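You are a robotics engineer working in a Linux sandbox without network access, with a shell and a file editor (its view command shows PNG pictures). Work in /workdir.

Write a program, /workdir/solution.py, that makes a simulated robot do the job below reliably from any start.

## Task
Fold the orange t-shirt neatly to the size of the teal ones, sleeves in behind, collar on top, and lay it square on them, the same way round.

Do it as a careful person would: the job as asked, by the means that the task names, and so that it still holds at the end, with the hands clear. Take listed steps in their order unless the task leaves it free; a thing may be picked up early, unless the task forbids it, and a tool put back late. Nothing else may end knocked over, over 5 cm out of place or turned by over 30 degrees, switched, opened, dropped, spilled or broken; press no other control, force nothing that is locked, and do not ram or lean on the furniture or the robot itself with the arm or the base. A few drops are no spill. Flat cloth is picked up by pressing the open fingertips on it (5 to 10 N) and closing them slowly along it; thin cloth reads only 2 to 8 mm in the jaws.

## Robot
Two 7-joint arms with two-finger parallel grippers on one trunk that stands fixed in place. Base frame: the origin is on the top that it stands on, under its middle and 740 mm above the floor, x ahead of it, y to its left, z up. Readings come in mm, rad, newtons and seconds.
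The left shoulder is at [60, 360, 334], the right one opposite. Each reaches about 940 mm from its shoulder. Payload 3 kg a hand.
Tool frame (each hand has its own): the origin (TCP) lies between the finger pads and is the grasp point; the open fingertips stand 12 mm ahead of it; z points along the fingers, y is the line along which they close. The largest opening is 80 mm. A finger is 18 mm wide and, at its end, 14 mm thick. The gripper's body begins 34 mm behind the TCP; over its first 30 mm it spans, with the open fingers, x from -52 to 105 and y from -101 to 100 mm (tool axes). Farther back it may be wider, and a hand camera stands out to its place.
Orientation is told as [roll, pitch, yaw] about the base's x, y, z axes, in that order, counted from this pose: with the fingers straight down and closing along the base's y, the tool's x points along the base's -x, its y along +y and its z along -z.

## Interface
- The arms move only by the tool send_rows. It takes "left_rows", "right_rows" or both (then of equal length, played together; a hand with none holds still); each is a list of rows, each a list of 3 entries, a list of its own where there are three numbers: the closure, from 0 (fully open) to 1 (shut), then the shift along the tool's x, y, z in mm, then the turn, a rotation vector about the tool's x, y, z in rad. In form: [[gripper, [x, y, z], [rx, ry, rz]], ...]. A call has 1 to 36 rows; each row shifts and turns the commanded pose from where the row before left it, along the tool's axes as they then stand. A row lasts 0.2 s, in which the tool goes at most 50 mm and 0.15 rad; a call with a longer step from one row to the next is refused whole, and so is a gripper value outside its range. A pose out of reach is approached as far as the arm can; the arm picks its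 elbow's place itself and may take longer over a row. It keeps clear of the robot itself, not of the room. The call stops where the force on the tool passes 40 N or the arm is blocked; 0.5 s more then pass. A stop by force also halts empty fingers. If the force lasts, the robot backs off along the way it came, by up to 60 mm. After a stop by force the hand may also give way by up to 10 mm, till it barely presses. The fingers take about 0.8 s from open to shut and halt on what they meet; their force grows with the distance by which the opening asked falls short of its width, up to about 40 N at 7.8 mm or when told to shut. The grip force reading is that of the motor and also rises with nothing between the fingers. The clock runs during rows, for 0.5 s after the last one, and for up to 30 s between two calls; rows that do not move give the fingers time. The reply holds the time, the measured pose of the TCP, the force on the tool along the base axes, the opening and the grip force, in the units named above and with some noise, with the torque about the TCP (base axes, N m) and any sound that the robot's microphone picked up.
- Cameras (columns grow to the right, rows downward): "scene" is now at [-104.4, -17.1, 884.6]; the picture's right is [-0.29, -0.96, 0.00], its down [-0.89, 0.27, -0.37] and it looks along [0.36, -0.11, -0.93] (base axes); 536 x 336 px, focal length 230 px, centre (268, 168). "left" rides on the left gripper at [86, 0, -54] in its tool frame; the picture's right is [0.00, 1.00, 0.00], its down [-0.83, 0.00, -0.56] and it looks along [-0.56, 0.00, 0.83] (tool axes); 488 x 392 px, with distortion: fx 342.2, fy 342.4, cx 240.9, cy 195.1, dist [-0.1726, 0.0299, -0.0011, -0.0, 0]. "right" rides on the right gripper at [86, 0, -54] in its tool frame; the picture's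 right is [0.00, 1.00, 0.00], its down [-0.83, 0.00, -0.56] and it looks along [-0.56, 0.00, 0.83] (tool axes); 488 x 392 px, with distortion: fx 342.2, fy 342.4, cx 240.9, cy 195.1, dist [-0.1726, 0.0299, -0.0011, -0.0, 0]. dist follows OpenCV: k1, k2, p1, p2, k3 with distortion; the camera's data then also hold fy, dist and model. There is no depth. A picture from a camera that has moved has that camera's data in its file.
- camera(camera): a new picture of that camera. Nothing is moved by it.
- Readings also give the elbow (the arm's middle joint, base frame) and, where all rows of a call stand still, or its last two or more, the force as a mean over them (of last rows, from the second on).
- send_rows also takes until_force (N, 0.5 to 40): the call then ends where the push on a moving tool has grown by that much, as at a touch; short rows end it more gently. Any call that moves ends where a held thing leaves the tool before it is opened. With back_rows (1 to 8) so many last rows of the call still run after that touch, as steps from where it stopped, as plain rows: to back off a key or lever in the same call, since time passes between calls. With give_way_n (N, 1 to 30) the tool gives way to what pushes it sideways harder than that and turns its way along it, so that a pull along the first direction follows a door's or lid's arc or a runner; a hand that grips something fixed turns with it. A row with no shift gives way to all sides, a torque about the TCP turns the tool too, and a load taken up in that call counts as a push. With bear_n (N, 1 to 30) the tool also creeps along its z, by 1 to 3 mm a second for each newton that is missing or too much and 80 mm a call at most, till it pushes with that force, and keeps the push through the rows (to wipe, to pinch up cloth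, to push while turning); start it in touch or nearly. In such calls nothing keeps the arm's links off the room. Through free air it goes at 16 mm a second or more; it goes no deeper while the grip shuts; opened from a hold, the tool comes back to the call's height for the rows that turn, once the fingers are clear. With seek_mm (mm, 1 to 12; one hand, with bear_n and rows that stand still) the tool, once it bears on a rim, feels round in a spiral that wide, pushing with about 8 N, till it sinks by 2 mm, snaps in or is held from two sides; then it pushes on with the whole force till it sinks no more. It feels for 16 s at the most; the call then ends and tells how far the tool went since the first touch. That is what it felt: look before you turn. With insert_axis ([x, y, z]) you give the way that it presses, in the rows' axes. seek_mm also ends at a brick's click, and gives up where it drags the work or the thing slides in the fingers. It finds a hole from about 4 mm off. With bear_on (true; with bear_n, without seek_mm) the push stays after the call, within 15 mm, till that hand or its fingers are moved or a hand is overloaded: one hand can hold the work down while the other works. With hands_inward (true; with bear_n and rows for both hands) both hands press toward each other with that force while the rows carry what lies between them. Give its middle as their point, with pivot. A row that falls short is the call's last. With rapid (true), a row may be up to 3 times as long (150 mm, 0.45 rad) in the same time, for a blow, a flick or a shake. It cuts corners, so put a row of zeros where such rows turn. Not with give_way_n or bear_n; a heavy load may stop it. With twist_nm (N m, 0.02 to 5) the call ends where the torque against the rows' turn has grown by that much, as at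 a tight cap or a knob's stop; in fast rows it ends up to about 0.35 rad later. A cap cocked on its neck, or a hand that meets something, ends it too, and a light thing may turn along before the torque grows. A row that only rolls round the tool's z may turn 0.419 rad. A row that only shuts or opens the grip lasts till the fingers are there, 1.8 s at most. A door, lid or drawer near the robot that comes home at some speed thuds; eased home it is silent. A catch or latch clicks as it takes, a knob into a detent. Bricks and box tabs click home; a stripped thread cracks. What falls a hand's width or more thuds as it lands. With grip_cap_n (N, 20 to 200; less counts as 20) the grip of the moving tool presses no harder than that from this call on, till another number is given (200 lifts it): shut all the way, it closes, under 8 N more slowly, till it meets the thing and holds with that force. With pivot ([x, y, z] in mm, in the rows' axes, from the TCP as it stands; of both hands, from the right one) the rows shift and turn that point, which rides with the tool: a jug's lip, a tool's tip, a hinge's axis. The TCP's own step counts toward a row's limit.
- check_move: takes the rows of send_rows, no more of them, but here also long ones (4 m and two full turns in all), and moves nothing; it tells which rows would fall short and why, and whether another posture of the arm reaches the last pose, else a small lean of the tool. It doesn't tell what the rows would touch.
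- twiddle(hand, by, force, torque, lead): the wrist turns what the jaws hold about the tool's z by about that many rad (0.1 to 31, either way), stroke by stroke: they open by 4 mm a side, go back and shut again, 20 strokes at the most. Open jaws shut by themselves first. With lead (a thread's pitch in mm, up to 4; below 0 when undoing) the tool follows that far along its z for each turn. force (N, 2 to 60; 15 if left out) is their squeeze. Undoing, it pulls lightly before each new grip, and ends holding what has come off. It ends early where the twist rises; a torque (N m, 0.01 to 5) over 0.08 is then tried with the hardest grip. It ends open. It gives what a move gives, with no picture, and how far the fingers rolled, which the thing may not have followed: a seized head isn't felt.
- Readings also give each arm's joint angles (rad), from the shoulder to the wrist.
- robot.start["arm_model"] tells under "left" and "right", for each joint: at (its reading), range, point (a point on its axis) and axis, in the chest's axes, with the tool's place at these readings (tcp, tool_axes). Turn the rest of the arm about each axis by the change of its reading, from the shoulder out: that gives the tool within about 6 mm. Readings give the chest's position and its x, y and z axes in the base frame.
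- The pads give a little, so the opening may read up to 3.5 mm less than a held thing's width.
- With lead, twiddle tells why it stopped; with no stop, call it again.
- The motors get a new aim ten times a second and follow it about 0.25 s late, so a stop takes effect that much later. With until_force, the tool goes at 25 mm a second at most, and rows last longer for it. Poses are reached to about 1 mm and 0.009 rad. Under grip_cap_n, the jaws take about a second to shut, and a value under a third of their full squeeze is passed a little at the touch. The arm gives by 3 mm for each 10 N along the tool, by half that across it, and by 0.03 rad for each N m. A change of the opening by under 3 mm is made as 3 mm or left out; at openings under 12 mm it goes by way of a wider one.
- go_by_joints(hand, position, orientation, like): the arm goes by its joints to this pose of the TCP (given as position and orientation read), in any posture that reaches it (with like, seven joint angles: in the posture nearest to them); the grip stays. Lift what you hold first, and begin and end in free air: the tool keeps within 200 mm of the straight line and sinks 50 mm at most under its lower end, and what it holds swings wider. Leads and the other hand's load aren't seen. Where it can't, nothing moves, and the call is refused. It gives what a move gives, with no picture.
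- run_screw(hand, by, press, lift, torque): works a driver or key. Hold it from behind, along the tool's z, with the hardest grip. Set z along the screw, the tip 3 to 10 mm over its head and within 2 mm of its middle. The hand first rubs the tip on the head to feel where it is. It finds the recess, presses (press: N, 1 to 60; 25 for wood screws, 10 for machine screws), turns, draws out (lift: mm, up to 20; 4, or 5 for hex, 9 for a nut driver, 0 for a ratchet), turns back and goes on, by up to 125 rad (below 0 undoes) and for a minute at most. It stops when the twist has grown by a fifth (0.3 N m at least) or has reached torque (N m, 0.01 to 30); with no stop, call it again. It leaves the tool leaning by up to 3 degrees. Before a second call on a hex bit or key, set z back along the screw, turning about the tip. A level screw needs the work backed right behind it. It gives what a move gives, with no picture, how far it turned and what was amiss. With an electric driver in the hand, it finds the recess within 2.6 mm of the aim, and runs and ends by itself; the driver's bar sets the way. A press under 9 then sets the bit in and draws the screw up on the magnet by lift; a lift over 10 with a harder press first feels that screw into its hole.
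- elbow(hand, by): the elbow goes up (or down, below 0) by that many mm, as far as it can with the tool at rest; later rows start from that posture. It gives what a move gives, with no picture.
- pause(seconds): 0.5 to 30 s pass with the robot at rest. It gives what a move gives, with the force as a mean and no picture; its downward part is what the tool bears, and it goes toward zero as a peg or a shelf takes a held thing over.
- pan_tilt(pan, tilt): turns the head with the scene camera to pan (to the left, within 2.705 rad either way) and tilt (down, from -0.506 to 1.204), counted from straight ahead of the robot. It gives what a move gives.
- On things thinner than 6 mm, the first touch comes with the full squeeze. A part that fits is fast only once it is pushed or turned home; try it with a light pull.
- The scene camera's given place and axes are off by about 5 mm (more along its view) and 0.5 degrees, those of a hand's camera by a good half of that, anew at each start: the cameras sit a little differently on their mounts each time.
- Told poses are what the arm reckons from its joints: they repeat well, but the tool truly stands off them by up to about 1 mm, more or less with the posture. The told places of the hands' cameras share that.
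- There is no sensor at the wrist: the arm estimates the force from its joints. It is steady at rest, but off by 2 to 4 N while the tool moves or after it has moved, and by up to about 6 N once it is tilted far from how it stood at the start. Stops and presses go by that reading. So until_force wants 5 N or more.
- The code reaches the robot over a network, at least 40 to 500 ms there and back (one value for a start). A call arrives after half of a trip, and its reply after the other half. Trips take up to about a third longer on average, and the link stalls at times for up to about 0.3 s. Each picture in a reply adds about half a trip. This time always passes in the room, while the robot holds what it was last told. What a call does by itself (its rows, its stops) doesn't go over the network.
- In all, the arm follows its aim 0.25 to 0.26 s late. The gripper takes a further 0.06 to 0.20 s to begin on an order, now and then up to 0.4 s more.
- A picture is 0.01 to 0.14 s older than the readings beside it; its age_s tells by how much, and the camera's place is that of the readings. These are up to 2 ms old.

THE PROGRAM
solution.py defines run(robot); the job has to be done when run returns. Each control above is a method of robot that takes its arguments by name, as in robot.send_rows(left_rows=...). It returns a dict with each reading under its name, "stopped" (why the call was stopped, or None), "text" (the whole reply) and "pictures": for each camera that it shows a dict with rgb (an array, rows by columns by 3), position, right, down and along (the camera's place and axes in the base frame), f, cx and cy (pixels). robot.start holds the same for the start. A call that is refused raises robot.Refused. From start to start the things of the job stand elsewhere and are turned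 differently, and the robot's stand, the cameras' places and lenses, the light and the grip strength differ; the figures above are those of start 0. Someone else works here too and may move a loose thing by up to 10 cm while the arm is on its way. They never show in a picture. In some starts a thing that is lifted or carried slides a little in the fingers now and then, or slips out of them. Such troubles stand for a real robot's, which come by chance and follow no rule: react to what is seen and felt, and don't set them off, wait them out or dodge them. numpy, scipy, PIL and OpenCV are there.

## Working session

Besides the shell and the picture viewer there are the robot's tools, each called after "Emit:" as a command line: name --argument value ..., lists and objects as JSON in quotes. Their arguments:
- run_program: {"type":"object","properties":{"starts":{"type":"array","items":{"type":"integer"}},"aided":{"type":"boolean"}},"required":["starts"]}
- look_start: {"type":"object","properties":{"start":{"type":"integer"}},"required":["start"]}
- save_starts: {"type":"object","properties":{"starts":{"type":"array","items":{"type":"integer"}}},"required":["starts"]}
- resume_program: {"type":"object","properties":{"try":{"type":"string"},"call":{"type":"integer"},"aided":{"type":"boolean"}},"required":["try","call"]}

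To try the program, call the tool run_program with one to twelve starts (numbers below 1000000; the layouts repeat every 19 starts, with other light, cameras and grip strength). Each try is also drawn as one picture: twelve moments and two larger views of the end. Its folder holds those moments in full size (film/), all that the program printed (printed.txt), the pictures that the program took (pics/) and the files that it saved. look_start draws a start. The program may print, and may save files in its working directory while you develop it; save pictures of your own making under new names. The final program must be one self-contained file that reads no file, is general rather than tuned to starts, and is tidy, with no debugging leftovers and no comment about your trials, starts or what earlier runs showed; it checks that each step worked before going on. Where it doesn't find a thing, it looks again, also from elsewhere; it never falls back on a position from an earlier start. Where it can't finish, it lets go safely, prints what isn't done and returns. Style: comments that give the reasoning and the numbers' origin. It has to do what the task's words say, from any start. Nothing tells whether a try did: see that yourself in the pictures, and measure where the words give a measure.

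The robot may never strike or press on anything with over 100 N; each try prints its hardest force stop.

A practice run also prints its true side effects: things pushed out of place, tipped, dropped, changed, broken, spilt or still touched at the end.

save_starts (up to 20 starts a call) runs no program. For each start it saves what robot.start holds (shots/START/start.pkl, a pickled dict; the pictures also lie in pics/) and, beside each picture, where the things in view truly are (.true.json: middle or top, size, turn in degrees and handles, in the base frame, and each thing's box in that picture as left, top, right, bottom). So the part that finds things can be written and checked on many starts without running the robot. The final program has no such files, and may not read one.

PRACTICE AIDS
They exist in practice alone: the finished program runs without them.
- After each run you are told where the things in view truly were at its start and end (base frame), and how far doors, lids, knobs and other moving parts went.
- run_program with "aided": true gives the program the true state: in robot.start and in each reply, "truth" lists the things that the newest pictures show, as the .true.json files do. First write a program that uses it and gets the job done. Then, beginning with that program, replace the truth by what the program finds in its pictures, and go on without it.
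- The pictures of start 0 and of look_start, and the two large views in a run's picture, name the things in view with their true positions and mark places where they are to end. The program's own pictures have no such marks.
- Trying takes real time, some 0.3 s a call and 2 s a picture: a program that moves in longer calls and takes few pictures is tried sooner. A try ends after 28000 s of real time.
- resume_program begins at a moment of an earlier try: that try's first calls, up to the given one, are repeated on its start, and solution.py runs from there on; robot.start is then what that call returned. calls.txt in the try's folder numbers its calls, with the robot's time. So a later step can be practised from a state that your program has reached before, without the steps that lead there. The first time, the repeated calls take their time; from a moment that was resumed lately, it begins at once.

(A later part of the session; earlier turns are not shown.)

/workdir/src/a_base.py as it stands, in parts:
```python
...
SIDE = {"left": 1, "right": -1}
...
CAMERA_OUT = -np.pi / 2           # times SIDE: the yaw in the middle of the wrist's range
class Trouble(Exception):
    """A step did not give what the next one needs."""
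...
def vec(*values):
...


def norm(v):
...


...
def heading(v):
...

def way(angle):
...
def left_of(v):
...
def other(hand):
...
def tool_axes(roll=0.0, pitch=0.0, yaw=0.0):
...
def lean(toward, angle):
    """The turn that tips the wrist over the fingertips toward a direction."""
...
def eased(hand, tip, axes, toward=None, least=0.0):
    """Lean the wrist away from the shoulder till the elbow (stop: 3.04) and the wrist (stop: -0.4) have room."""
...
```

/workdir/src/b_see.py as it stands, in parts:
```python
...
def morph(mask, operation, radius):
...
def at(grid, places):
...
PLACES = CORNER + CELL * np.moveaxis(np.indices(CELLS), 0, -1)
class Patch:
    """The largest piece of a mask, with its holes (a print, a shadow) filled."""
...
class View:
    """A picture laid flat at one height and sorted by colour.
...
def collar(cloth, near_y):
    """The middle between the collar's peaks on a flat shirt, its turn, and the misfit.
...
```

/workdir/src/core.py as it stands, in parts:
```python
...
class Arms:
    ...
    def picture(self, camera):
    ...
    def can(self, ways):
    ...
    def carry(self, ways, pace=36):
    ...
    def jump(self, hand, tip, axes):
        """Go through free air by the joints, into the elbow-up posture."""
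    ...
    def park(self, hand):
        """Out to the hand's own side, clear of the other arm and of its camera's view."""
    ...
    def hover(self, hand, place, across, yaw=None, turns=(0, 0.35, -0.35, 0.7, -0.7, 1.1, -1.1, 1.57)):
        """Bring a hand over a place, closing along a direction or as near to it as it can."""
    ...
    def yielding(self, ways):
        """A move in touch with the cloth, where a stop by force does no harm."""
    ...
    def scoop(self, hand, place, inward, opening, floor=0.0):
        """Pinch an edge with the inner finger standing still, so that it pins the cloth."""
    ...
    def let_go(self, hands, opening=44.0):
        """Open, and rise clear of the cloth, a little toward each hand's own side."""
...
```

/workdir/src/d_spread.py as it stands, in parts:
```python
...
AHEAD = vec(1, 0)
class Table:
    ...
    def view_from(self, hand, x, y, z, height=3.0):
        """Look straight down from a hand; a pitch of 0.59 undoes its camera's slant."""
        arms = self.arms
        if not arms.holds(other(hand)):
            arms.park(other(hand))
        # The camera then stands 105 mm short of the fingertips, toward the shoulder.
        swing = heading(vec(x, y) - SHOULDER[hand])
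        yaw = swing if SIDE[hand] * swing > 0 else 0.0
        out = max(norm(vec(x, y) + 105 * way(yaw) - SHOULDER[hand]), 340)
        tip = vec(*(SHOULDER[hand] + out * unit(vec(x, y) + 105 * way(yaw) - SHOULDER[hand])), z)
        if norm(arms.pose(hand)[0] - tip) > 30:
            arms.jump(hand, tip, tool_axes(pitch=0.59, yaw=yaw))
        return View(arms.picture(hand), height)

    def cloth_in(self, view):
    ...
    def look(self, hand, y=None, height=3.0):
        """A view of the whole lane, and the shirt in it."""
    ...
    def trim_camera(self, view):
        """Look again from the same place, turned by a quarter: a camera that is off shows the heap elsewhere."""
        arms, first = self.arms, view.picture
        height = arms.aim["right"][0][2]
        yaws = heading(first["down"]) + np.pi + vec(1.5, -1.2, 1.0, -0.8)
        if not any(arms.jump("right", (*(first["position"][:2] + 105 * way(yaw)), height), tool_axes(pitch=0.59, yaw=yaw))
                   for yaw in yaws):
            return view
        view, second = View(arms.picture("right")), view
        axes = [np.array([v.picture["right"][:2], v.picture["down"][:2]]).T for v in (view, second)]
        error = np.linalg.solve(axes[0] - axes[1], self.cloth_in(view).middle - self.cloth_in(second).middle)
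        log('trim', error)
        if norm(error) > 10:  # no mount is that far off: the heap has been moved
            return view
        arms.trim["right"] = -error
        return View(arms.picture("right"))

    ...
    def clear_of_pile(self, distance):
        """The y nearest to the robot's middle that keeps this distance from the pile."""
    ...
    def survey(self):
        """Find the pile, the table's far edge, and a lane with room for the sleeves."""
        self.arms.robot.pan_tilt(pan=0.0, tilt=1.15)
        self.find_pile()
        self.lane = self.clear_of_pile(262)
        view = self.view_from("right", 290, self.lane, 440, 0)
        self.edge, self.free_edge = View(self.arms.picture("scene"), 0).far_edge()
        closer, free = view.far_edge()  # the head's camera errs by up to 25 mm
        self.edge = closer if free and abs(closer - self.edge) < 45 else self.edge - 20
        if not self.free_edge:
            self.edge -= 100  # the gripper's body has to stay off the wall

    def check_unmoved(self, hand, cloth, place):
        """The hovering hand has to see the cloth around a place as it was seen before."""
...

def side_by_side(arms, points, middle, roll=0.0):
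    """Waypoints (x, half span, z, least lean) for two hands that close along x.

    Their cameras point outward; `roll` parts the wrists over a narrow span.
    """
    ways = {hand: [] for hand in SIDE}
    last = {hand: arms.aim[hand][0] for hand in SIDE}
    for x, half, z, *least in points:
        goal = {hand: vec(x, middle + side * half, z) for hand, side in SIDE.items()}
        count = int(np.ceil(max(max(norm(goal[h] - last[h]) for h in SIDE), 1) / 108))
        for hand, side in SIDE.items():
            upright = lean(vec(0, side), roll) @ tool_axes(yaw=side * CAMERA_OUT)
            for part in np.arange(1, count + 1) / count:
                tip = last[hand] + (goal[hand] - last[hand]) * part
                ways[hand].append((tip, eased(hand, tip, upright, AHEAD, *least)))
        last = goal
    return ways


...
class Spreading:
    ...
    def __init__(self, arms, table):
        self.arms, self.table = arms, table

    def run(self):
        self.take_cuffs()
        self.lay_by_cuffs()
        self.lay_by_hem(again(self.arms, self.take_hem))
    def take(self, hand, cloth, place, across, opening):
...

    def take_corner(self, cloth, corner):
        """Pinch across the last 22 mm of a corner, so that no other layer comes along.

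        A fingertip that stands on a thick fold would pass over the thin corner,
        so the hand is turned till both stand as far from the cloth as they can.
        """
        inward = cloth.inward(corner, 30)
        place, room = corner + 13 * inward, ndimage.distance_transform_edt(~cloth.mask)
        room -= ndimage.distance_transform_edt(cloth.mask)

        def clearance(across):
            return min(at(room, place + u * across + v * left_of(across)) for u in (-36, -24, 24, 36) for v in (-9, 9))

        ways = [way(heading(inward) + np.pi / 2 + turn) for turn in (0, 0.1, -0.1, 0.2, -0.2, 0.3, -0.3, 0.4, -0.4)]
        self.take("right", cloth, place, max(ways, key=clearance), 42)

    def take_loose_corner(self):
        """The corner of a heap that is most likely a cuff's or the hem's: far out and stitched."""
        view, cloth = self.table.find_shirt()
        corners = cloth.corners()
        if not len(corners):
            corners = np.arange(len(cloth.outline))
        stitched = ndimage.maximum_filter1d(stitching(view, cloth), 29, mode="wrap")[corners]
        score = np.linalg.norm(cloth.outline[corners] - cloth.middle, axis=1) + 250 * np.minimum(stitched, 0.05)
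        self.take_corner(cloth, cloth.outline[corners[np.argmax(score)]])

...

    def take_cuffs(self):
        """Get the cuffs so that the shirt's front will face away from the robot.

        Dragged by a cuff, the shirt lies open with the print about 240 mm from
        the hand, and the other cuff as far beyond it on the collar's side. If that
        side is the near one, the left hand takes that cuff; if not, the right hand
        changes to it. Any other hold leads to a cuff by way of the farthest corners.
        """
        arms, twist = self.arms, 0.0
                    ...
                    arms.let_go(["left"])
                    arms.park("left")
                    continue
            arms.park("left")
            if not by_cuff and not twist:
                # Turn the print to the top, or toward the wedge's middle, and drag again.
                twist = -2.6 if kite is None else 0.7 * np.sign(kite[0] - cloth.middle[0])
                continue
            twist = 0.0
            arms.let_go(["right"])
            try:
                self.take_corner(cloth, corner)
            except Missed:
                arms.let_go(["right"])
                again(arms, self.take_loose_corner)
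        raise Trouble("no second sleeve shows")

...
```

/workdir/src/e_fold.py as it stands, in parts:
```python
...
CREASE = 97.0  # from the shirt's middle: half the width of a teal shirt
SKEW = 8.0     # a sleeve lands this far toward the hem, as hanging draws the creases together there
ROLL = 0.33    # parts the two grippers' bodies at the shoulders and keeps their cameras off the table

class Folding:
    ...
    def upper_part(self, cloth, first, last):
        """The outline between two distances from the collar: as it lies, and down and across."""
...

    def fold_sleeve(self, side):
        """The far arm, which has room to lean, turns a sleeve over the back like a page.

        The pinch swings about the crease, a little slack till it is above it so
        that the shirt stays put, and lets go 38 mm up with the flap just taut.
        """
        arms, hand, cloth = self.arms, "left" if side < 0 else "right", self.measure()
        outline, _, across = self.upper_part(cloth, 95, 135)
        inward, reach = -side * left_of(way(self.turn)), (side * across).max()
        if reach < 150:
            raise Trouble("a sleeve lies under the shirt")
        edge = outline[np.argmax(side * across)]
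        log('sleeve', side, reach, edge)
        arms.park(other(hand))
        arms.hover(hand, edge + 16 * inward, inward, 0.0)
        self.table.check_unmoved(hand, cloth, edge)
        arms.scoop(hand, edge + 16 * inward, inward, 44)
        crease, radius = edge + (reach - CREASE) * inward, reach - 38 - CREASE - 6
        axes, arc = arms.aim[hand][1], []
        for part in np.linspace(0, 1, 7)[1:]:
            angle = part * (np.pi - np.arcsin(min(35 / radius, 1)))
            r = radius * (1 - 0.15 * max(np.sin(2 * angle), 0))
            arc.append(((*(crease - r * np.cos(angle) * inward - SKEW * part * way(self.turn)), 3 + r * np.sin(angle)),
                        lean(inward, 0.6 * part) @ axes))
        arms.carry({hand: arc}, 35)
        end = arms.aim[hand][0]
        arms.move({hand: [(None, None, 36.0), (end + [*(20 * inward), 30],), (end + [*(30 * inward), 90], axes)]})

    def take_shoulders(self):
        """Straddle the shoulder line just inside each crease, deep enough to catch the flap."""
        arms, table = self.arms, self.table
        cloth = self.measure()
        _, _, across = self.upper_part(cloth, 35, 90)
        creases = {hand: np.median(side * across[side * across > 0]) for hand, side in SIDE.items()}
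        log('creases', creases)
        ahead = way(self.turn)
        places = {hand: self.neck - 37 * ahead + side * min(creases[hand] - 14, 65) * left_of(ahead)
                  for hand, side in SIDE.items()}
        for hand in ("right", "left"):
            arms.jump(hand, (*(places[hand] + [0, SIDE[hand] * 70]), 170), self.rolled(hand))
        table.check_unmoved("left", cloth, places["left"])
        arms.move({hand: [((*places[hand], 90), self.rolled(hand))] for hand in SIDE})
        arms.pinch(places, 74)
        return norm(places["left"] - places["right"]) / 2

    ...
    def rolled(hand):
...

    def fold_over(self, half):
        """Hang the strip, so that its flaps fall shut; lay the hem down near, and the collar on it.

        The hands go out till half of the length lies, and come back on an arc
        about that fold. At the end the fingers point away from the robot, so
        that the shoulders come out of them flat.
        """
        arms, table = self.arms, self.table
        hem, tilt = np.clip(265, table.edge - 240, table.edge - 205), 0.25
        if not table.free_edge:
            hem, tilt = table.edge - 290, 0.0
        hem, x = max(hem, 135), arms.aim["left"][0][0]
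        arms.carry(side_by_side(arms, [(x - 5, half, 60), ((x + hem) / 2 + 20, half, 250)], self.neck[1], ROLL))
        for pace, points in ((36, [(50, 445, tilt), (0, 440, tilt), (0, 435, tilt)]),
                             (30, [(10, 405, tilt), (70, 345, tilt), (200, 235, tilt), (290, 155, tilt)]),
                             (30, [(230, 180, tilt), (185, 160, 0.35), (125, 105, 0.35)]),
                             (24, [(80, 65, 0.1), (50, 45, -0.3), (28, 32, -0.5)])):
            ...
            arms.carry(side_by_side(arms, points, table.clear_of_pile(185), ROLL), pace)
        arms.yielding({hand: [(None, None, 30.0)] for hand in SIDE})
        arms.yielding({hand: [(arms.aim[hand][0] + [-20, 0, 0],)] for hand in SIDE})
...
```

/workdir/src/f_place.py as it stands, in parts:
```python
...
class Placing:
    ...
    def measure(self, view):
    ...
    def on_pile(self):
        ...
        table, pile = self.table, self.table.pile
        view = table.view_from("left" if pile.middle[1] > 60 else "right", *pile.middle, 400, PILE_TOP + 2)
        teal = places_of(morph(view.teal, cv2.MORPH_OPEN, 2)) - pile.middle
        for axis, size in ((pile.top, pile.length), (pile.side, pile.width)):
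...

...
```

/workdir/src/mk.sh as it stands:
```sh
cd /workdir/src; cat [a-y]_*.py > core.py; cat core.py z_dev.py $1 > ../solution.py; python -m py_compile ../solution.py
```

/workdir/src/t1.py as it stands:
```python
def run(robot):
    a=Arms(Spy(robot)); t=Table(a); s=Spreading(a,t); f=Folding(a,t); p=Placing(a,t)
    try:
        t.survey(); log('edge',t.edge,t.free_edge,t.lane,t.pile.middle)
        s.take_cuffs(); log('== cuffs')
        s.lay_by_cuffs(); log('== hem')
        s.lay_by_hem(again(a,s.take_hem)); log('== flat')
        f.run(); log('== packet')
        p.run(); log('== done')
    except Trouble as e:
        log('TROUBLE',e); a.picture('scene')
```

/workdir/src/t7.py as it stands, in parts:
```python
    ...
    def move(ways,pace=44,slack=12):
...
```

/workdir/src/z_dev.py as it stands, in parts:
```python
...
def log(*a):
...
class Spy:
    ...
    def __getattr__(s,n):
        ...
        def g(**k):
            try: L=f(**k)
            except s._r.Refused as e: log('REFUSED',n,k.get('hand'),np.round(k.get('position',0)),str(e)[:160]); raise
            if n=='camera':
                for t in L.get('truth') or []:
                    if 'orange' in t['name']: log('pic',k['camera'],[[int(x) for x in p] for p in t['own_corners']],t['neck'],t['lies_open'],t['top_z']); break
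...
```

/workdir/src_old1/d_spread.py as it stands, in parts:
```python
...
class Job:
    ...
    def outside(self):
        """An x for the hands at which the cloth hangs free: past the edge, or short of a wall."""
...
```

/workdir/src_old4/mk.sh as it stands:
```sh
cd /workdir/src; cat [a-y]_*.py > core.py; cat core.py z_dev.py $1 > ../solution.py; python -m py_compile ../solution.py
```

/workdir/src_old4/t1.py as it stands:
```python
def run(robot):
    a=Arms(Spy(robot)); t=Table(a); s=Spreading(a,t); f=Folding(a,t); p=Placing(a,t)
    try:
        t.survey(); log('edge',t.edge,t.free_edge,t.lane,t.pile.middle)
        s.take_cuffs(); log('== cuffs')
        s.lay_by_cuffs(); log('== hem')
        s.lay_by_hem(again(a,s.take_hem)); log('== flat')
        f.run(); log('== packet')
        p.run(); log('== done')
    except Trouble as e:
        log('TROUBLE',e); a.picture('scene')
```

View /tmp/m0.png

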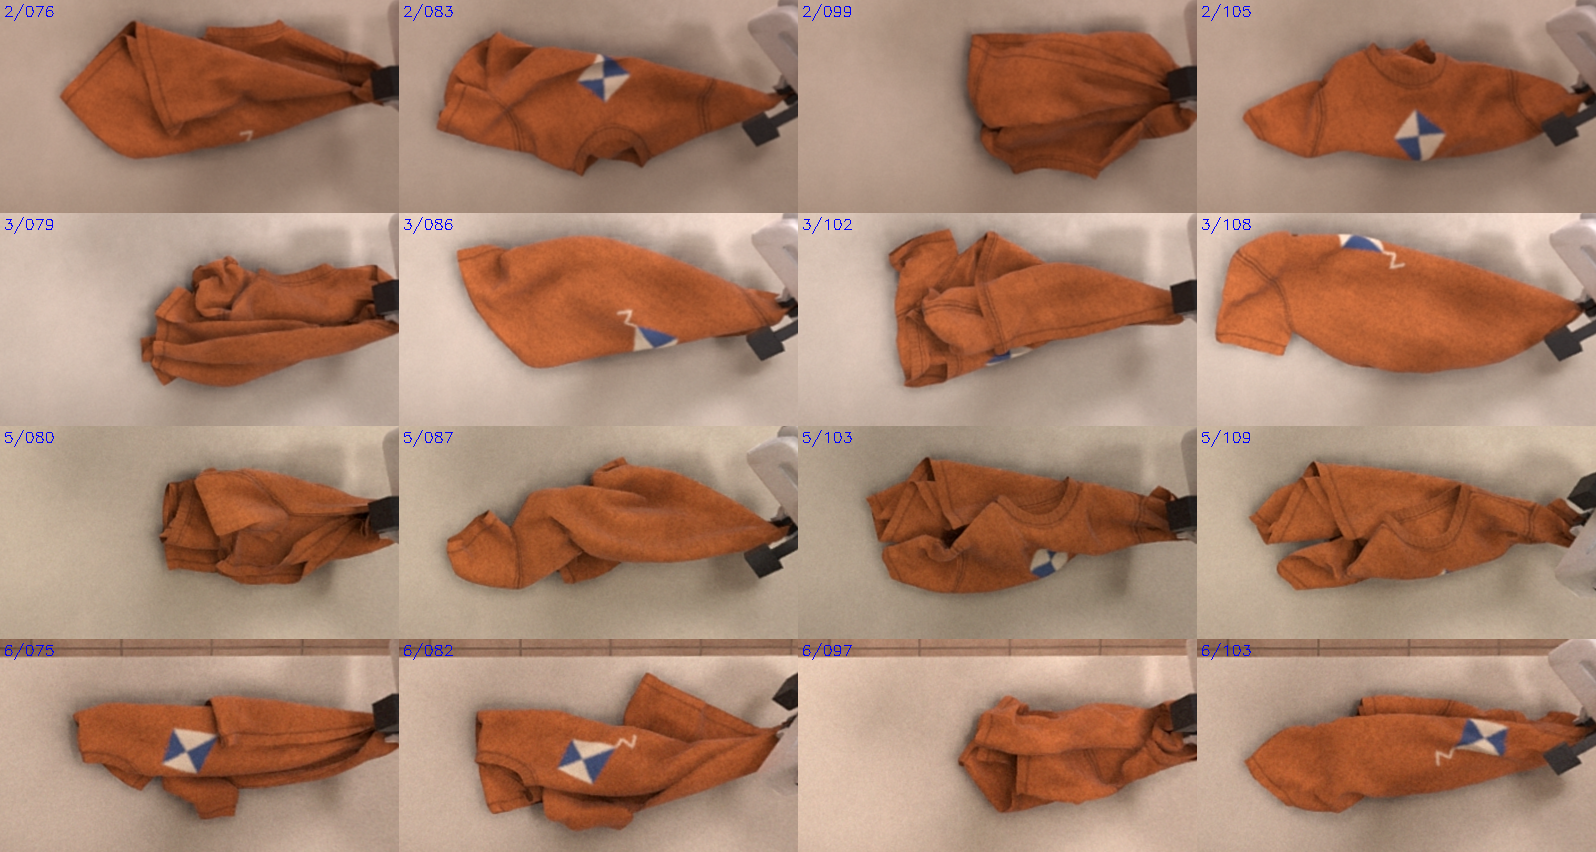

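```bash
cd /workdir/src
cat > /workdir/dev/ed.py <<'EOF'
def sub(path, old, new):
    path='/workdir/src/'+path
    s=open(path).read()
    assert s.count(old)==1, (path, old[:60], s.count(old))
    open(path,'w').write(s.replace(old,new))
def between(path, start, end, new):
    path='/workdir/src/'+path
    s=open(path).read()
    assert s.count(start)==1, (path,start,s.count(start))
    i=s.index(start); j=s.index(end,i+1) if end else len(s)
    open(path,'w').write(s[:i]+new+s[j:])
EOF
python - <<'EOF'
import sys; sys.path.insert(0,'/workdir/dev')
from ed import *
sub('d_spread.py','heading(first["down"]) + np.pi + vec(','heading(first["down"]) + vec(')
sub('d_spread.py','first["position"][:2] + 105 * way(yaw)','first["position"][:2] + 35 * way(yaw)')
sub('d_spread.py','''        # The camera then stands 105 mm short of the fingertips, toward the shoulder.
''','''        # The fingers go 105 mm beyond the place, out of the way; the camera stands 35 mm short of them.
''')
sub('d_spread.py','''        self.arms, self.table = arms, table

    def run(self):
        self.take_cuffs()''','''        self.arms, self.table = arms, table
        self.misses = 0

    def run(self):
        self.take_cuffs()''')
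between('d_spread.py','    def take_corner(self','    def take_loose_corner','''    def take_corner(self, cloth, corner):
        """Pinch across the last 16 mm of a corner (more after a miss), so that no other layer comes along.

        A fingertip that stands on a thick fold would pass over the thin corner,
        so the hand is turned till both stand as far from the cloth as they can.
        """
        inward = cloth.inward(corner, 30)
        place, room = corner + (7 + 5 * self.misses) * inward, ndimage.distance_transform_edt(~cloth.mask)
        room -= ndimage.distance_transform_edt(cloth.mask)

        def clearance(across):
            return min(at(room, place + u * across + v * left_of(across)) for u in (-32, -20, 20, 32) for v in (-9, 9))

        ways = [way(heading(inward) + np.pi / 2 + turn) for turn in (0, 0.1, -0.1, 0.2, -0.2, 0.3, -0.3, 0.4, -0.4)]
        self.misses = min(self.misses + 1, 3)
        self.take("right", cloth, place, max(ways, key=clearance), 36)
        self.misses = 0

''')
sub('d_spread.py','''        self.arms.robot.pan_tilt(pan=0.0, tilt=1.15)
''','''        self.arms.robot.pan_tilt(pan=0.0, tilt=1.15)
        for hand, (tip, _) in self.arms.aim.items():  # a hand may start close to a wall
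            if tip[0] > 480:
                self.arms.yielding({hand: [((480, tip[1], max(tip[2], 250)),)]})
''')
sub('d_spread.py','def side_by_side(arms, points, middle, roll=0.0):','def side_by_side(arms, points, middle, roll=0.0, twist=0.0):')
sub('d_spread.py','tool_axes(yaw=side * CAMERA_OUT)\n            for part','tool_axes(yaw=side * (CAMERA_OUT + twist))\n            for part')
sub('d_spread.py','''            twist = 0.0
            arms.let_go(["right"])
            try:''','''            twist = 0.0
            if not by_cuff:
                cloth, corner = self.stretch()
            arms.let_go(["right"])
            try:''')
sub('d_spread.py','''    def take_cuffs(self):''','''    def stretch(self):
        """Drag the wedge on till all of it slides: its farthest corner then trails alone."""
        arms = self.arms
        tip, axes = arms.aim["right"]
        arms.carry({"right": [(tip + [0, -100, 50], axes), (tip + [0, -200, 10], axes)]})
        held = arms.aim["right"][0][:2]
        _, cloth = self.table.look("left", held[1] + 400)
        arms.park("left")
        return cloth, cloth.outline[np.argmax(np.linalg.norm(cloth.outline - held, axis=1))]

    def take_cuffs(self):''')

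sub('e_fold.py','''SKEW = 8.0     # a sleeve lands this far toward the hem, as hanging draws the creases together there
''','''TAPER = 6.0    # the creases draw together by this much in 90 mm, so that the flaps' lower parts hang shut
''')
between('e_fold.py','    def fold_sleeve(self','    def take_shoulders','''    def fold_sleeve(self, side):
        """The far arm, which has room to lean, turns a sleeve over the back like a page.

        The pinch swings about the crease and comes down 18 mm short, so that the
        shirt stays put; a crease can be drawn in afterwards, but not pushed out.
        """
        arms, hand, cloth = self.arms, "left" if side < 0 else "right", self.measure()
        outline, _, across = self.upper_part(cloth, 112, 140)
        inward, reach = -side * left_of(way(self.turn)), (side * across).max()
        if reach < 150:
            raise Trouble("a sleeve lies under the shirt")
        edge = outline[np.argmax(side * across)]
        log('sleeve', side, reach, edge)
        arms.park(other(hand))
        arms.hover(hand, edge + 14 * inward, inward, 0.0)
        self.table.check_unmoved(hand, cloth, edge)
        arms.scoop(hand, edge + 14 * inward, inward, 40)
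        crease, flap = edge + (reach - CREASE) * inward, reach - 30 - CREASE
        axes, arc = arms.aim[hand][1], []
        for part in np.linspace(0, 1, 7)[1:]:
            radius, angle = flap - 18 * part, np.pi * part
            tip = vec(*(crease - radius * np.cos(angle) * inward), max(radius * np.sin(angle), 36))
            arc.append((tip, eased(hand, tip, lean(inward, 0.5 * part) @ axes, AHEAD)))
        arms.carry({hand: arc}, 35)
        self.set_crease(hand, side)
        end = arms.aim[hand][0]
        arms.yielding({hand: [(None, None, 30.0), (end + [*(15 * inward), 10], None, 64.0)]})
        tip = end + [*(30 * inward), 100]
        arms.move({hand: [(end + [*(25 * inward), 45],), (tip, eased(hand, tip, axes, AHEAD))]}, slack=50)

    def set_crease(self, hand, side):
        """Draw the held flap in while the other hand watches the crease, 70 and 160 mm from the collar.

        The crease halves the line from where the pinch took the sleeve, some 125 mm
        from the collar and 230 mm away, to where it holds it now.
        """
        arms, ahead = self.arms, way(self.turn)
        outward = side * left_of(ahead)
        effect = np.array([[0.5, (down - 125) / 230] for down in (70, 160)])
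        for _ in range(3):
            view = self.table.view_from(other(hand), *(self.neck - 130 * ahead + 200 * outward), 400, 6)
            cloth = self.table.cloth_in(view)
            creases = vec(*((side * self.upper_part(cloth, down - 12, down + 12)[2]).max(initial=0) for down in (70, 160)))
            excess = creases - [CREASE, CREASE - TAPER]
            log('crease', side, creases)
            if excess.max() < 4:
                return
            pull = np.clip(np.linalg.solve(effect, excess), [0, -20], [45, 20])
            tip = arms.aim[hand][0] + [*(pull[1] * ahead - pull[0] * outward), 0]
            arms.carry({hand: [(tip, eased(hand, tip, arms.aim[hand][1], AHEAD))]}, 20)

''')
sub('e_fold.py','''            arms.jump(hand, (*(places[hand] + [0, SIDE[hand] * 70]), 170), self.rolled(hand))
        table.check_unmoved("left", cloth, places["left"])
        arms.move({hand: [((*places[hand], 90), self.rolled(hand))] for hand in SIDE})
''','''            tip = vec(*(places[hand] + [0, SIDE[hand] * 30]), 140)
            arms.jump(hand, tip, eased(hand, tip, self.rolled(hand), AHEAD, 0.1))
        table.check_unmoved("left", cloth, places["left"])
        arms.move({hand: [((*places[hand], 75), eased(hand, (*places[hand], 20), self.rolled(hand), AHEAD))] for hand in SIDE})
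''')
sub('f_place.py','morph(view.teal, cv2.MORPH_OPEN, 2))','morph(view.teal & (pile.outside(PLACES) < 110), cv2.MORPH_OPEN, 2))')
sub('z_dev.py','''            try: L=f(**k)
''','''            t0=getattr(s,'_t',0) if '_t' in s.__dict__ else 0
            try: L=f(**k)
''')
sub('z_dev.py','''            if n=='camera':
''','''            if 'time' in L: s._t=L['time']
            if n=='send_rows' and all(len(v)==1 and v[0][0]==1 for v in k.values()): log('SHUT %.1f'%(L['time']-t0), ' | '.join(l[:200] for l in L['text'].split('\\n') if not l.startswith(('left_','right_','chest','head','time')))[:500])
            if n=='camera':
''')
print('ok')
EOF
cat t7.py; cat t5.py; cat t6.py
```

```text
ok
def run(robot):
    a=Arms(Spy(robot)); t=Table(a); f=Folding(a,t)
    t.survey(); log('edge',t.edge,t.lane); a.park('left'); a.park('right')
    a.holds=lambda h:True
    mv=a.move
    def move(ways,pace=44,slack=12):
        ways={h:[((None if p[0] is None else vec(p[0][0],p[0][1],max(p[0][2],75))),*p[1:]) for p in w] for h,w in ways.items()}
        try: mv(ways,pace,slack)
        except Trouble as e: log('FAIL',e)
    a.move=move
    f.neck=vec(t.edge-35,t.lane)
    for hand in ("right","left"):
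        tip=vec(f.neck[0]-37,t.lane+SIDE[hand]*95,140); a.jump(hand,tip,eased(hand,tip,f.rolled(hand),AHEAD,.1))
    a.move({h:[((f.neck[0]-37,t.lane+SIDE[h]*65,75),f.rolled(h))] for h in SIDE})
    f.fold_over(65)
    for roll,tw in ((.33,0),(.6,0),(.6,.3),(.6,.5),(.45,.4)):
        log('try',roll,tw); a.move(side_by_side(a,[(280,65,440,.25)],t.clear_of_pile(185),roll,tw))
def push(a,t,outward,dist,tilt):
    h='left'; pile=t.pile
    start=pile.middle+outward*(pile.length/2+35); end=start-outward*(26+dist)
    yaw=heading(outward)   # camera on the pile's side
    R=lean(outward,tilt)@tool_axes(yaw=yaw)
    log('push',start,end,yaw)
    if not a.jump(h,(*start,130),R):
        R=lean(outward,tilt)@tool_axes(yaw=yaw+np.pi); log('flip')
        if not a.jump(h,(*start,130),R): raise Trouble('no jump')
    w=[((*start,50),None,80.),((*start,12),),((*end,12),),((*(end+25*outward),30),),((*(end+30*outward),130),)]
    log('can',a.can({h:w}))
    a.move({h:w[:2]}); a.move({h:w[2:3]},15); a.picture('scene'); a.move({h:w[3:]},slack=40)
def run(robot):
    a=Arms(Spy(robot)); t=Table(a)
    try:
        t.survey(); log('edge',t.edge,t.free_edge,t.lane,t.pile.middle,heading(t.pile.side))
        top=t.pile.top; d=(min(t.edge-100,265)-t.pile.middle[0])/-top[0]
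        a.park('right')
        push(a,t,top,d,.15)
        t.pile.middle=t.pile.middle-d*top; log('want',t.pile.middle); t.find_pile(); log('pile',t.pile.middle,heading(t.pile.side))
        push(a,t,-t.pile.top,d,.3)
        t.pile.middle=t.pile.middle+d*top; t.find_pile(); log('pile',t.pile.middle,heading(t.pile.side))
    except Trouble as e:
        log('TROUBLE',e); a.picture('scene')
def run(robot):
    a=Arms(Spy(robot)); t=Table(a); p=Placing(a,t)
    t.edge,t.free_edge,t.lane=493.,True,0.
    try:
        t.find_pile(); pile=t.pile
        _,cloth=t.look('right',0,10); pk=p.measure(cloth)
        a.jump('right',(620,200,260),tool_axes(pitch=-.2,yaw=2.55))
        edge=pk.middle+pk.width/2*pk.side+25*pk.top
        p.take_edge('left',cloth,edge,pk.side,0.,0.)
        h='left'; grip,axes=a.aim[h]; off=grip[:2]-pk.middle; yaw=heading(axes[:,1])-np.pi/2
        def go(poses):
            pts=[]
            for m,turn,z in poses:
                tip=vec(*(m+norm(off)*way(heading(off)+turn)),z); out=way(heading(pk.side)+turn)
                away=left_of(out)*np.sign(left_of(out)@(tip[:2]-SHOULDER[h]))
                pts.append((tip,eased(h,tip,lean(out,.2)@tool_axes(yaw=yaw+turn),away)))
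            a.carry({h:pts},22); a.picture('right'); return tip,out
        C=pile.middle; T=wrap(heading(pile.side)-heading(pk.side))
        go([(pk.middle+[0,12],0,22),(vec(440,170),0,25),(C+[165,-186],.3,70)])
        go([(C+[140,-90],.3,105)])
        go([(C+[70,-40],.15,105)])
        tip,out=go([(C+[20,0],T,72),(C+[-8,8],T,56)])
        a.yielding({h: [(tip + [*(20 * out), 2], None, 50.0, 4), (tip + [*(35 * out), 20],)]})
        a.move({h: [(tip + [*(35 * out), 100],)]}, slack=40)
        p.square_up()
    except Trouble as e:
        log('TROUBLE',e); a.picture('scene')
```

```bash
cd /workdir/src
python - <<'EOF'
import sys; sys.path.insert(0,'/workdir/dev')
from ed import *
between('e_fold.py','''        for pace, points in ((36, [(50, 445''','''        arms.yielding({hand: [(None, None, 30.0)] for hand in SIDE})''','''
        def follow(pace, points, roll=ROLL, twist=0.0):
            points = [(hem + x, half, z, least) for x, z, least in points]
            arms.carry(side_by_side(arms, points, table.clear_of_pile(185), roll, twist), pace)

        for n, cupped in enumerate(((ROLL, 0.0), (0.55, 0.3), (0.55, 0.5))):
            follow(36, [(150, 300, tilt)] * (n > 0) + [(50, 445, tilt), (0, 440, tilt), (0, 435, tilt)], *cupped)
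            arms.picture("scene")
            follow(30, [(10, 405, tilt), (70, 345, tilt), (200, 235, tilt)], *cupped)
            follow(30, [(290, 155, tilt)])
            if self.hem_width(hem) < 215 and n:
                break
        follow(30, [(230, 180, tilt), (185, 160, 0.35), (125, 105, 0.35)])
        follow(24, [(80, 65, 0.1), (50, 45, -0.3), (28, 32, -0.5)])
''')
sub('e_fold.py','''    def fold_over(self, half):''','''    def hem_width(self, hem):
        """How wide the lower half lies, as the head sees it; an open flap adds 60 mm."""
        view = View(self.arms.picture("scene"), 5)
        cloth = Patch(view.orange & (PLACES[..., 0] > hem - 90) & (PLACES[..., 0] < hem + 90))
        width = np.ptp(np.percentile(cloth.points[:, 1], [0.5, 99.5])) if cloth.area else np.inf
        log('hem width', width, cloth.area and (cloth.points.min(0), cloth.points.max(0)))
        return width

    def fold_over(self, half):''')
print('ok')
EOF
sh mk.sh t1.py && echo built
```

```text
ok
built
```

Emit:
run_program --starts '[20,21,22,24,25,27,29,30,32,35,37,26]' --aided true

```text
start 20: the program ran to its end; ended at 268 s after 142 calls; force stops 0; side effects: none; picture: runs/058_start20/film.png
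truly, at the start (base frame, mm): orange t-shirt middle [226.0, 44.0, 22.0], its own corners (two of the hem, then the upper outer ends) [[281.0, 49.0, 3.0], [220.0, 40.0, 2.0], [216.0, 114.0, 1.0], [228.0, -79.0, 2.0]], the middle of its top edge [171.0, 27.0, 2.0], 22% lying open; folded teal t-shirt middle [289.0, 472.0, 31.0], turned 93.0 degrees; folded teal t-shirt middle [278.0, 466.0, 10.0], turned 91.0 degrees
truly, at the end (base frame, mm): orange t-shirt middle [295.0, 479.0, 54.0], its own corners (two of the hem, then the upper outer ends) [[228.0, 382.0, 45.0], [281.0, 526.0, 43.0], [348.0, 443.0, 51.0], [243.0, 336.0, 23.0]], the middle of its top edge [235.0, 543.0, 89.0], 28% lying open; folded teal t-shirt middle [289.0, 472.0, 31.0], turned 93.0 degrees

start 21: the program ran to its end; ended at 245 s after 132 calls; force stops 0; side effects: none; picture: runs/058_start21/film.png
truly, at the start (base frame, mm): orange t-shirt middle [295.0, 92.0, 22.0], its own corners (two of the hem, then the upper outer ends) [[345.0, 116.0, 3.0], [291.0, 86.0, 2.0], [262.0, 154.0, 1.0], [341.0, -22.0, 2.0]], the middle of its top edge [250.0, 56.0, 2.0], 22% lying open; folded teal t-shirt middle [292.0, 430.0, 31.0], turned 91.0 degrees; folded teal t-shirt middle [282.0, 426.0, 10.0], turned 89.0 degrees
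truly, at the end (base frame, mm): orange t-shirt middle [298.0, 417.0, 55.0], its own corners (two of the hem, then the upper outer ends) [[219.0, 388.0, 56.0], [219.0, 449.0, 48.0], [267.0, 450.0, 51.0], [241.0, 419.0, 48.0]], the middle of its top edge [193.0, 435.0, 43.0], 27% lying open; folded teal t-shirt middle [292.0, 437.0, 31.0], turned 93.0 degrees; folded teal t-shirt middle [282.0, 427.0, 10.0], turned 89.0 degrees

start 22: the program ran to its end; ended at 236 s after 109 calls; force stops 1, the hardest at 40 N; side effects: kite tee is still touched; picture: runs/058_start22/film.png
truly, at the start (base frame, mm): orange t-shirt middle [256.0, -8.0, 22.0], its own corners (two of the hem, then the upper outer ends) [[302.0, 23.0, 3.0], [253.0, -15.0, 2.0], [213.0, 48.0, 1.0], [318.0, -114.0, 2.0]], the middle of its top edge [216.0, -50.0, 2.0], 22% lying open; folded teal t-shirt middle [282.0, 493.0, 31.0], turned 60.0 degrees
truly, at the end (base frame, mm): orange t-shirt middle [332.0, -240.0, 12.0], its own corners (two of the hem, then the upper outer ends) [[373.0, -335.0, 1.0], [336.0, -510.0, 2.0], [366.0, -259.0, 1.0], [217.0, -35.0, 10.0]], the middle of its top edge [397.0, -89.0, 2.0], 50% lying open; folded teal t-shirt middle [282.0, 493.0, 31.0], turned 60.0 degrees; folded teal t-shirt middle [273.0, 490.0, 10.0], turned 57.0 degrees

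start 24: the program ran to its end; ended at 250 s after 147 calls; force stops 1, the hardest at 40 N; side effects: none; picture: runs/058_start24/film.png
truly, at the start (base frame, mm): orange t-shirt middle [210.0, 5.0, 22.0], its own corners (two of the hem, then the upper outer ends) [[263.0, 24.0, 3.0], [206.0, 0.0, 2.0], [184.0, 70.0, 1.0], [243.0, -113.0, 2.0]], the middle of its top edge [161.0, -25.0, 2.0], 22% lying open
truly, at the end (base frame, mm): orange t-shirt middle [340.0, 333.0, 51.0], its own corners (two of the hem, then the upper outer ends) [[271.0, 219.0, 26.0], [255.0, 357.0, 51.0], [288.0, 355.0, 53.0], [389.0, 200.0, 1.0]], the middle of its top edge [225.0, 351.0, 55.0], 31% lying open; folded teal t-shirt middle [333.0, 339.0, 31.0], turned 100.0 degrees; folded teal t-shirt middle [323.0, 316.0, 10.0], turned 97.0 degrees

start 25: the program ran to its end; ended at 225 s after 113 calls; force stops 1, the hardest at 40 N; side effects: kite tee is still touched; picture: runs/058_start25/film.png
truly, at the start (base frame, mm): orange t-shirt middle [199.0, 16.0, 22.0], its own corners (two of the hem, then the upper outer ends) [[239.0, 54.0, 3.0], [197.0, 9.0, 2.0], [148.0, 64.0, 1.0], [278.0, -79.0, 2.0]], the middle of its top edge [167.0, -32.0, 2.0], 22% lying open; folded teal t-shirt middle [290.0, 408.0, 31.0], turned 101.0 degrees; folded teal t-shirt middle [279.0, 396.0, 10.0], turned 98.0 degrees
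truly, at the end (base frame, mm): orange t-shirt middle [365.0, -283.0, 11.0], its own corners (two of the hem, then the upper outer ends) [[357.0, -42.0, 12.0], [268.0, -255.0, 10.0], [331.0, -547.0, 16.0], [391.0, -109.0, 1.0]], the middle of its top edge [334.0, -351.0, 2.0], 41% lying open; folded teal t-shirt middle [290.0, 408.0, 31.0], turned 101.0 degrees; folded teal t-shirt middle [279.0, 396.0, 10.0], turned 98.0 degrees

start 27: the program ran to its end; ended at 319 s after 159 calls; force stops 0; side effects: none; picture: runs/058_start27/film.png
truly, at the start (base frame, mm): orange t-shirt middle [316.0, 21.0, 22.0], its own corners (two of the hem, then the upper outer ends) [[367.0, 43.0, 3.0], [311.0, 16.0, 2.0], [285.0, 84.0, 1.0], [356.0, -95.0, 2.0]], the middle of its top edge [269.0, -12.0, 2.0], 22% lying open; folded teal t-shirt middle [276.0, 472.0, 31.0], turned 82.0 degrees; folded teal t-shirt middle [267.0, 476.0, 10.0], turned 79.0 degrees
truly, at the end (base frame, mm): orange t-shirt middle [291.0, 463.0, 51.0], its own corners (two of the hem, then the upper outer ends) [[189.0, 381.0, 37.0], [246.0, 499.0, 43.0], [280.0, 546.0, 44.0], [235.0, 424.0, 51.0]], the middle of its top edge [209.0, 539.0, 43.0], 30% lying open; folded teal t-shirt middle [276.0, 486.0, 31.0], turned 82.0 degrees; folded teal t-shirt middle [266.0, 483.0, 10.0], turned 80.0 degrees

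start 29: the program ran to its end; ended at 330 s after 177 calls; force stops 0; side effects: none; picture: runs/058_start29/film.png
truly, at the start (base frame, mm): orange t-shirt middle [193.0, 124.0, 22.0], its own corners (two of the hem, then the upper outer ends) [[230.0, 165.0, 3.0], [192.0, 117.0, 2.0], [138.0, 167.0, 1.0], [280.0, 37.0, 1.0]], the middle of its top edge [166.0, 73.0, 2.0], 21% lying open; folded teal t-shirt middle [274.0, 495.0, 31.0], turned 87.0 degrees; folded teal t-shirt middle [264.0, 495.0, 10.0], turned 84.0 degrees
truly, at the end (base frame, mm): orange t-shirt middle [293.0, 505.0, 49.0], its own corners (two of the hem, then the upper outer ends) [[200.0, 392.0, 23.0], [199.0, 559.0, 47.0], [254.0, 510.0, 59.0], [331.0, 364.0, 1.0]], the middle of its top edge [176.0, 525.0, 43.0], 36% lying open; folded teal t-shirt middle [273.0, 495.0, 31.0], turned 87.0 degrees

start 30: the program ran to its end; ended at 304 s after 181 calls; force stops 0; side effects: none; picture: runs/058_start30/film.png
truly, at the start (base frame, mm): orange t-shirt middle [271.0, 30.0, 22.0], its own corners (two of the hem, then the upper outer ends) [[321.0, 54.0, 3.0], [267.0, 24.0, 2.0], [237.0, 91.0, 1.0], [317.0, -84.0, 2.0]], the middle of its top edge [226.0, -6.0, 2.0], 22% lying open
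truly, at the end (base frame, mm): orange t-shirt middle [324.0, 455.0, 50.0], its own corners (two of the hem, then the upper outer ends) [[455.0, 418.0, 50.0], [476.0, 398.0, 26.0], [183.0, 452.0, 32.0], [447.0, 523.0, 42.0]], the middle of its top edge [278.0, 380.0, 3.0], 28% lying open; folded teal t-shirt middle [305.0, 497.0, 31.0], turned 99.0 degrees

start 32: the program ran to its end; ended at 174 s after 84 calls; force stops 0; side effects: none; picture: runs/058_start32/film.png
truly, at the start (base frame, mm): orange t-shirt middle [288.0, 42.0, 22.0], its own corners (two of the hem, then the upper outer ends) [[326.0, 82.0, 3.0], [286.0, 35.0, 2.0], [234.0, 87.0, 1.0], [371.0, -49.0, 2.0]], the middle of its top edge [258.0, -8.0, 2.0], 22% lying open; folded teal t-shirt middle [300.0, 484.0, 31.0], turned 68.0 degrees; folded teal t-shirt middle [290.0, 480.0, 10.0], turned 66.0 degrees
truly, at the end (base frame, mm): orange t-shirt middle [250.0, -5.0, 5.0], its own corners (two of the hem, then the upper outer ends) [[116.0, 145.0, 21.0], [126.0, -139.0, 8.0], [358.0, -239.0, 9.0], [379.0, 143.0, 17.0]], the middle of its top edge [442.0, -5.0, 2.0], 83% lying open; folded teal t-shirt middle [300.0, 484.0, 31.0], turned 68.0 degrees; folded teal t-shirt middle [290.0, 480.0, 10.0], turned 66.0 degrees

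start 35: the program ran to its end; ended at 233 s after 112 calls; force stops 0; side effects: kite tee is still touched; picture: runs/058_start35/film.png
truly, at the start (base frame, mm): orange t-shirt middle [223.0, 33.0, 22.0], its own corners (two of the hem, then the upper outer ends) [[260.0, 74.0, 3.0], [222.0, 26.0, 2.0], [168.0, 76.0, 1.0], [310.0, -55.0, 2.0]], the middle of its top edge [196.0, -18.0, 2.0], 22% lying open; folded teal t-shirt middle [281.0, 409.0, 31.0], turned 108.0 degrees; folded teal t-shirt middle [272.0, 398.0, 10.0], turned 105.0 degrees
truly, at the end (base frame, mm): orange t-shirt middle [316.0, -246.0, 11.0], its own corners (two of the hem, then the upper outer ends) [[257.0, 1.0, 7.0], [368.0, -213.0, 2.0], [354.0, -518.0, 4.0], [293.0, -89.0, 1.0]], the middle of its top edge [240.0, -292.0, 2.0], 44% lying open; folded teal t-shirt middle [281.0, 409.0, 31.0], turned 108.0 degrees; folded teal t-shirt middle [272.0, 398.0, 10.0], turned 105.0 degrees

start 37: the program ran to its end; ended at 390 s after 204 calls; force stops 0; side effects: none; picture: runs/058_start37/film.png
truly, at the start (base frame, mm): orange t-shirt middle [159.0, 45.0, 22.0], its own corners (two of the hem, then the upper outer ends) [[207.0, 73.0, 3.0], [156.0, 39.0, 2.0], [120.0, 103.0, 1.0], [214.0, -65.0, 2.0]], the middle of its top edge [117.0, 5.0, 2.0], 22% lying open; folded teal t-shirt middle [286.0, 403.0, 31.0], turned 92.0 degrees; folded teal t-shirt middle [276.0, 398.0, 10.0], turned 89.0 degrees
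truly, at the end (base frame, mm): orange t-shirt middle [298.0, 414.0, 56.0], its own corners (two of the hem, then the upper outer ends) [[217.0, 318.0, 46.0], [216.0, 422.0, 54.0], [259.0, 454.0, 56.0], [251.0, 362.0, 47.0]], the middle of its top edge [195.0, 432.0, 56.0], 27% lying open; folded teal t-shirt middle [286.0, 424.0, 31.0], turned 95.0 degrees; folded teal t-shirt middle [276.0, 402.0, 10.0], turned 90.0 degrees

start 26: the program ran to its end; ended at 140 s after 84 calls; force stops 0; side effects: none; picture: runs/058_start26/film.png
truly, at the start (base frame, mm): orange t-shirt middle [132.0, 84.0, 22.0], its own corners (two of the hem, then the upper outer ends) [[185.0, 100.0, 3.0], [127.0, 79.0, 2.0], [108.0, 150.0, 1.0], [159.0, -36.0, 2.0]], the middle of its top edge [81.0, 56.0, 2.0], 22% lying open
truly, at the end (base frame, mm): orange t-shirt middle [147.0, 30.0, 17.0], its own corners (two of the hem, then the upper outer ends) [[95.0, -6.0, 31.0], [135.0, 137.0, 33.0], [180.0, 159.0, 1.0], [172.0, -33.0, 42.0]], the middle of its top edge [295.0, 0.0, 2.0], 37% lying open; folded teal t-shirt middle [135.0, 570.0, 31.0], turned 62.0 degrees
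```

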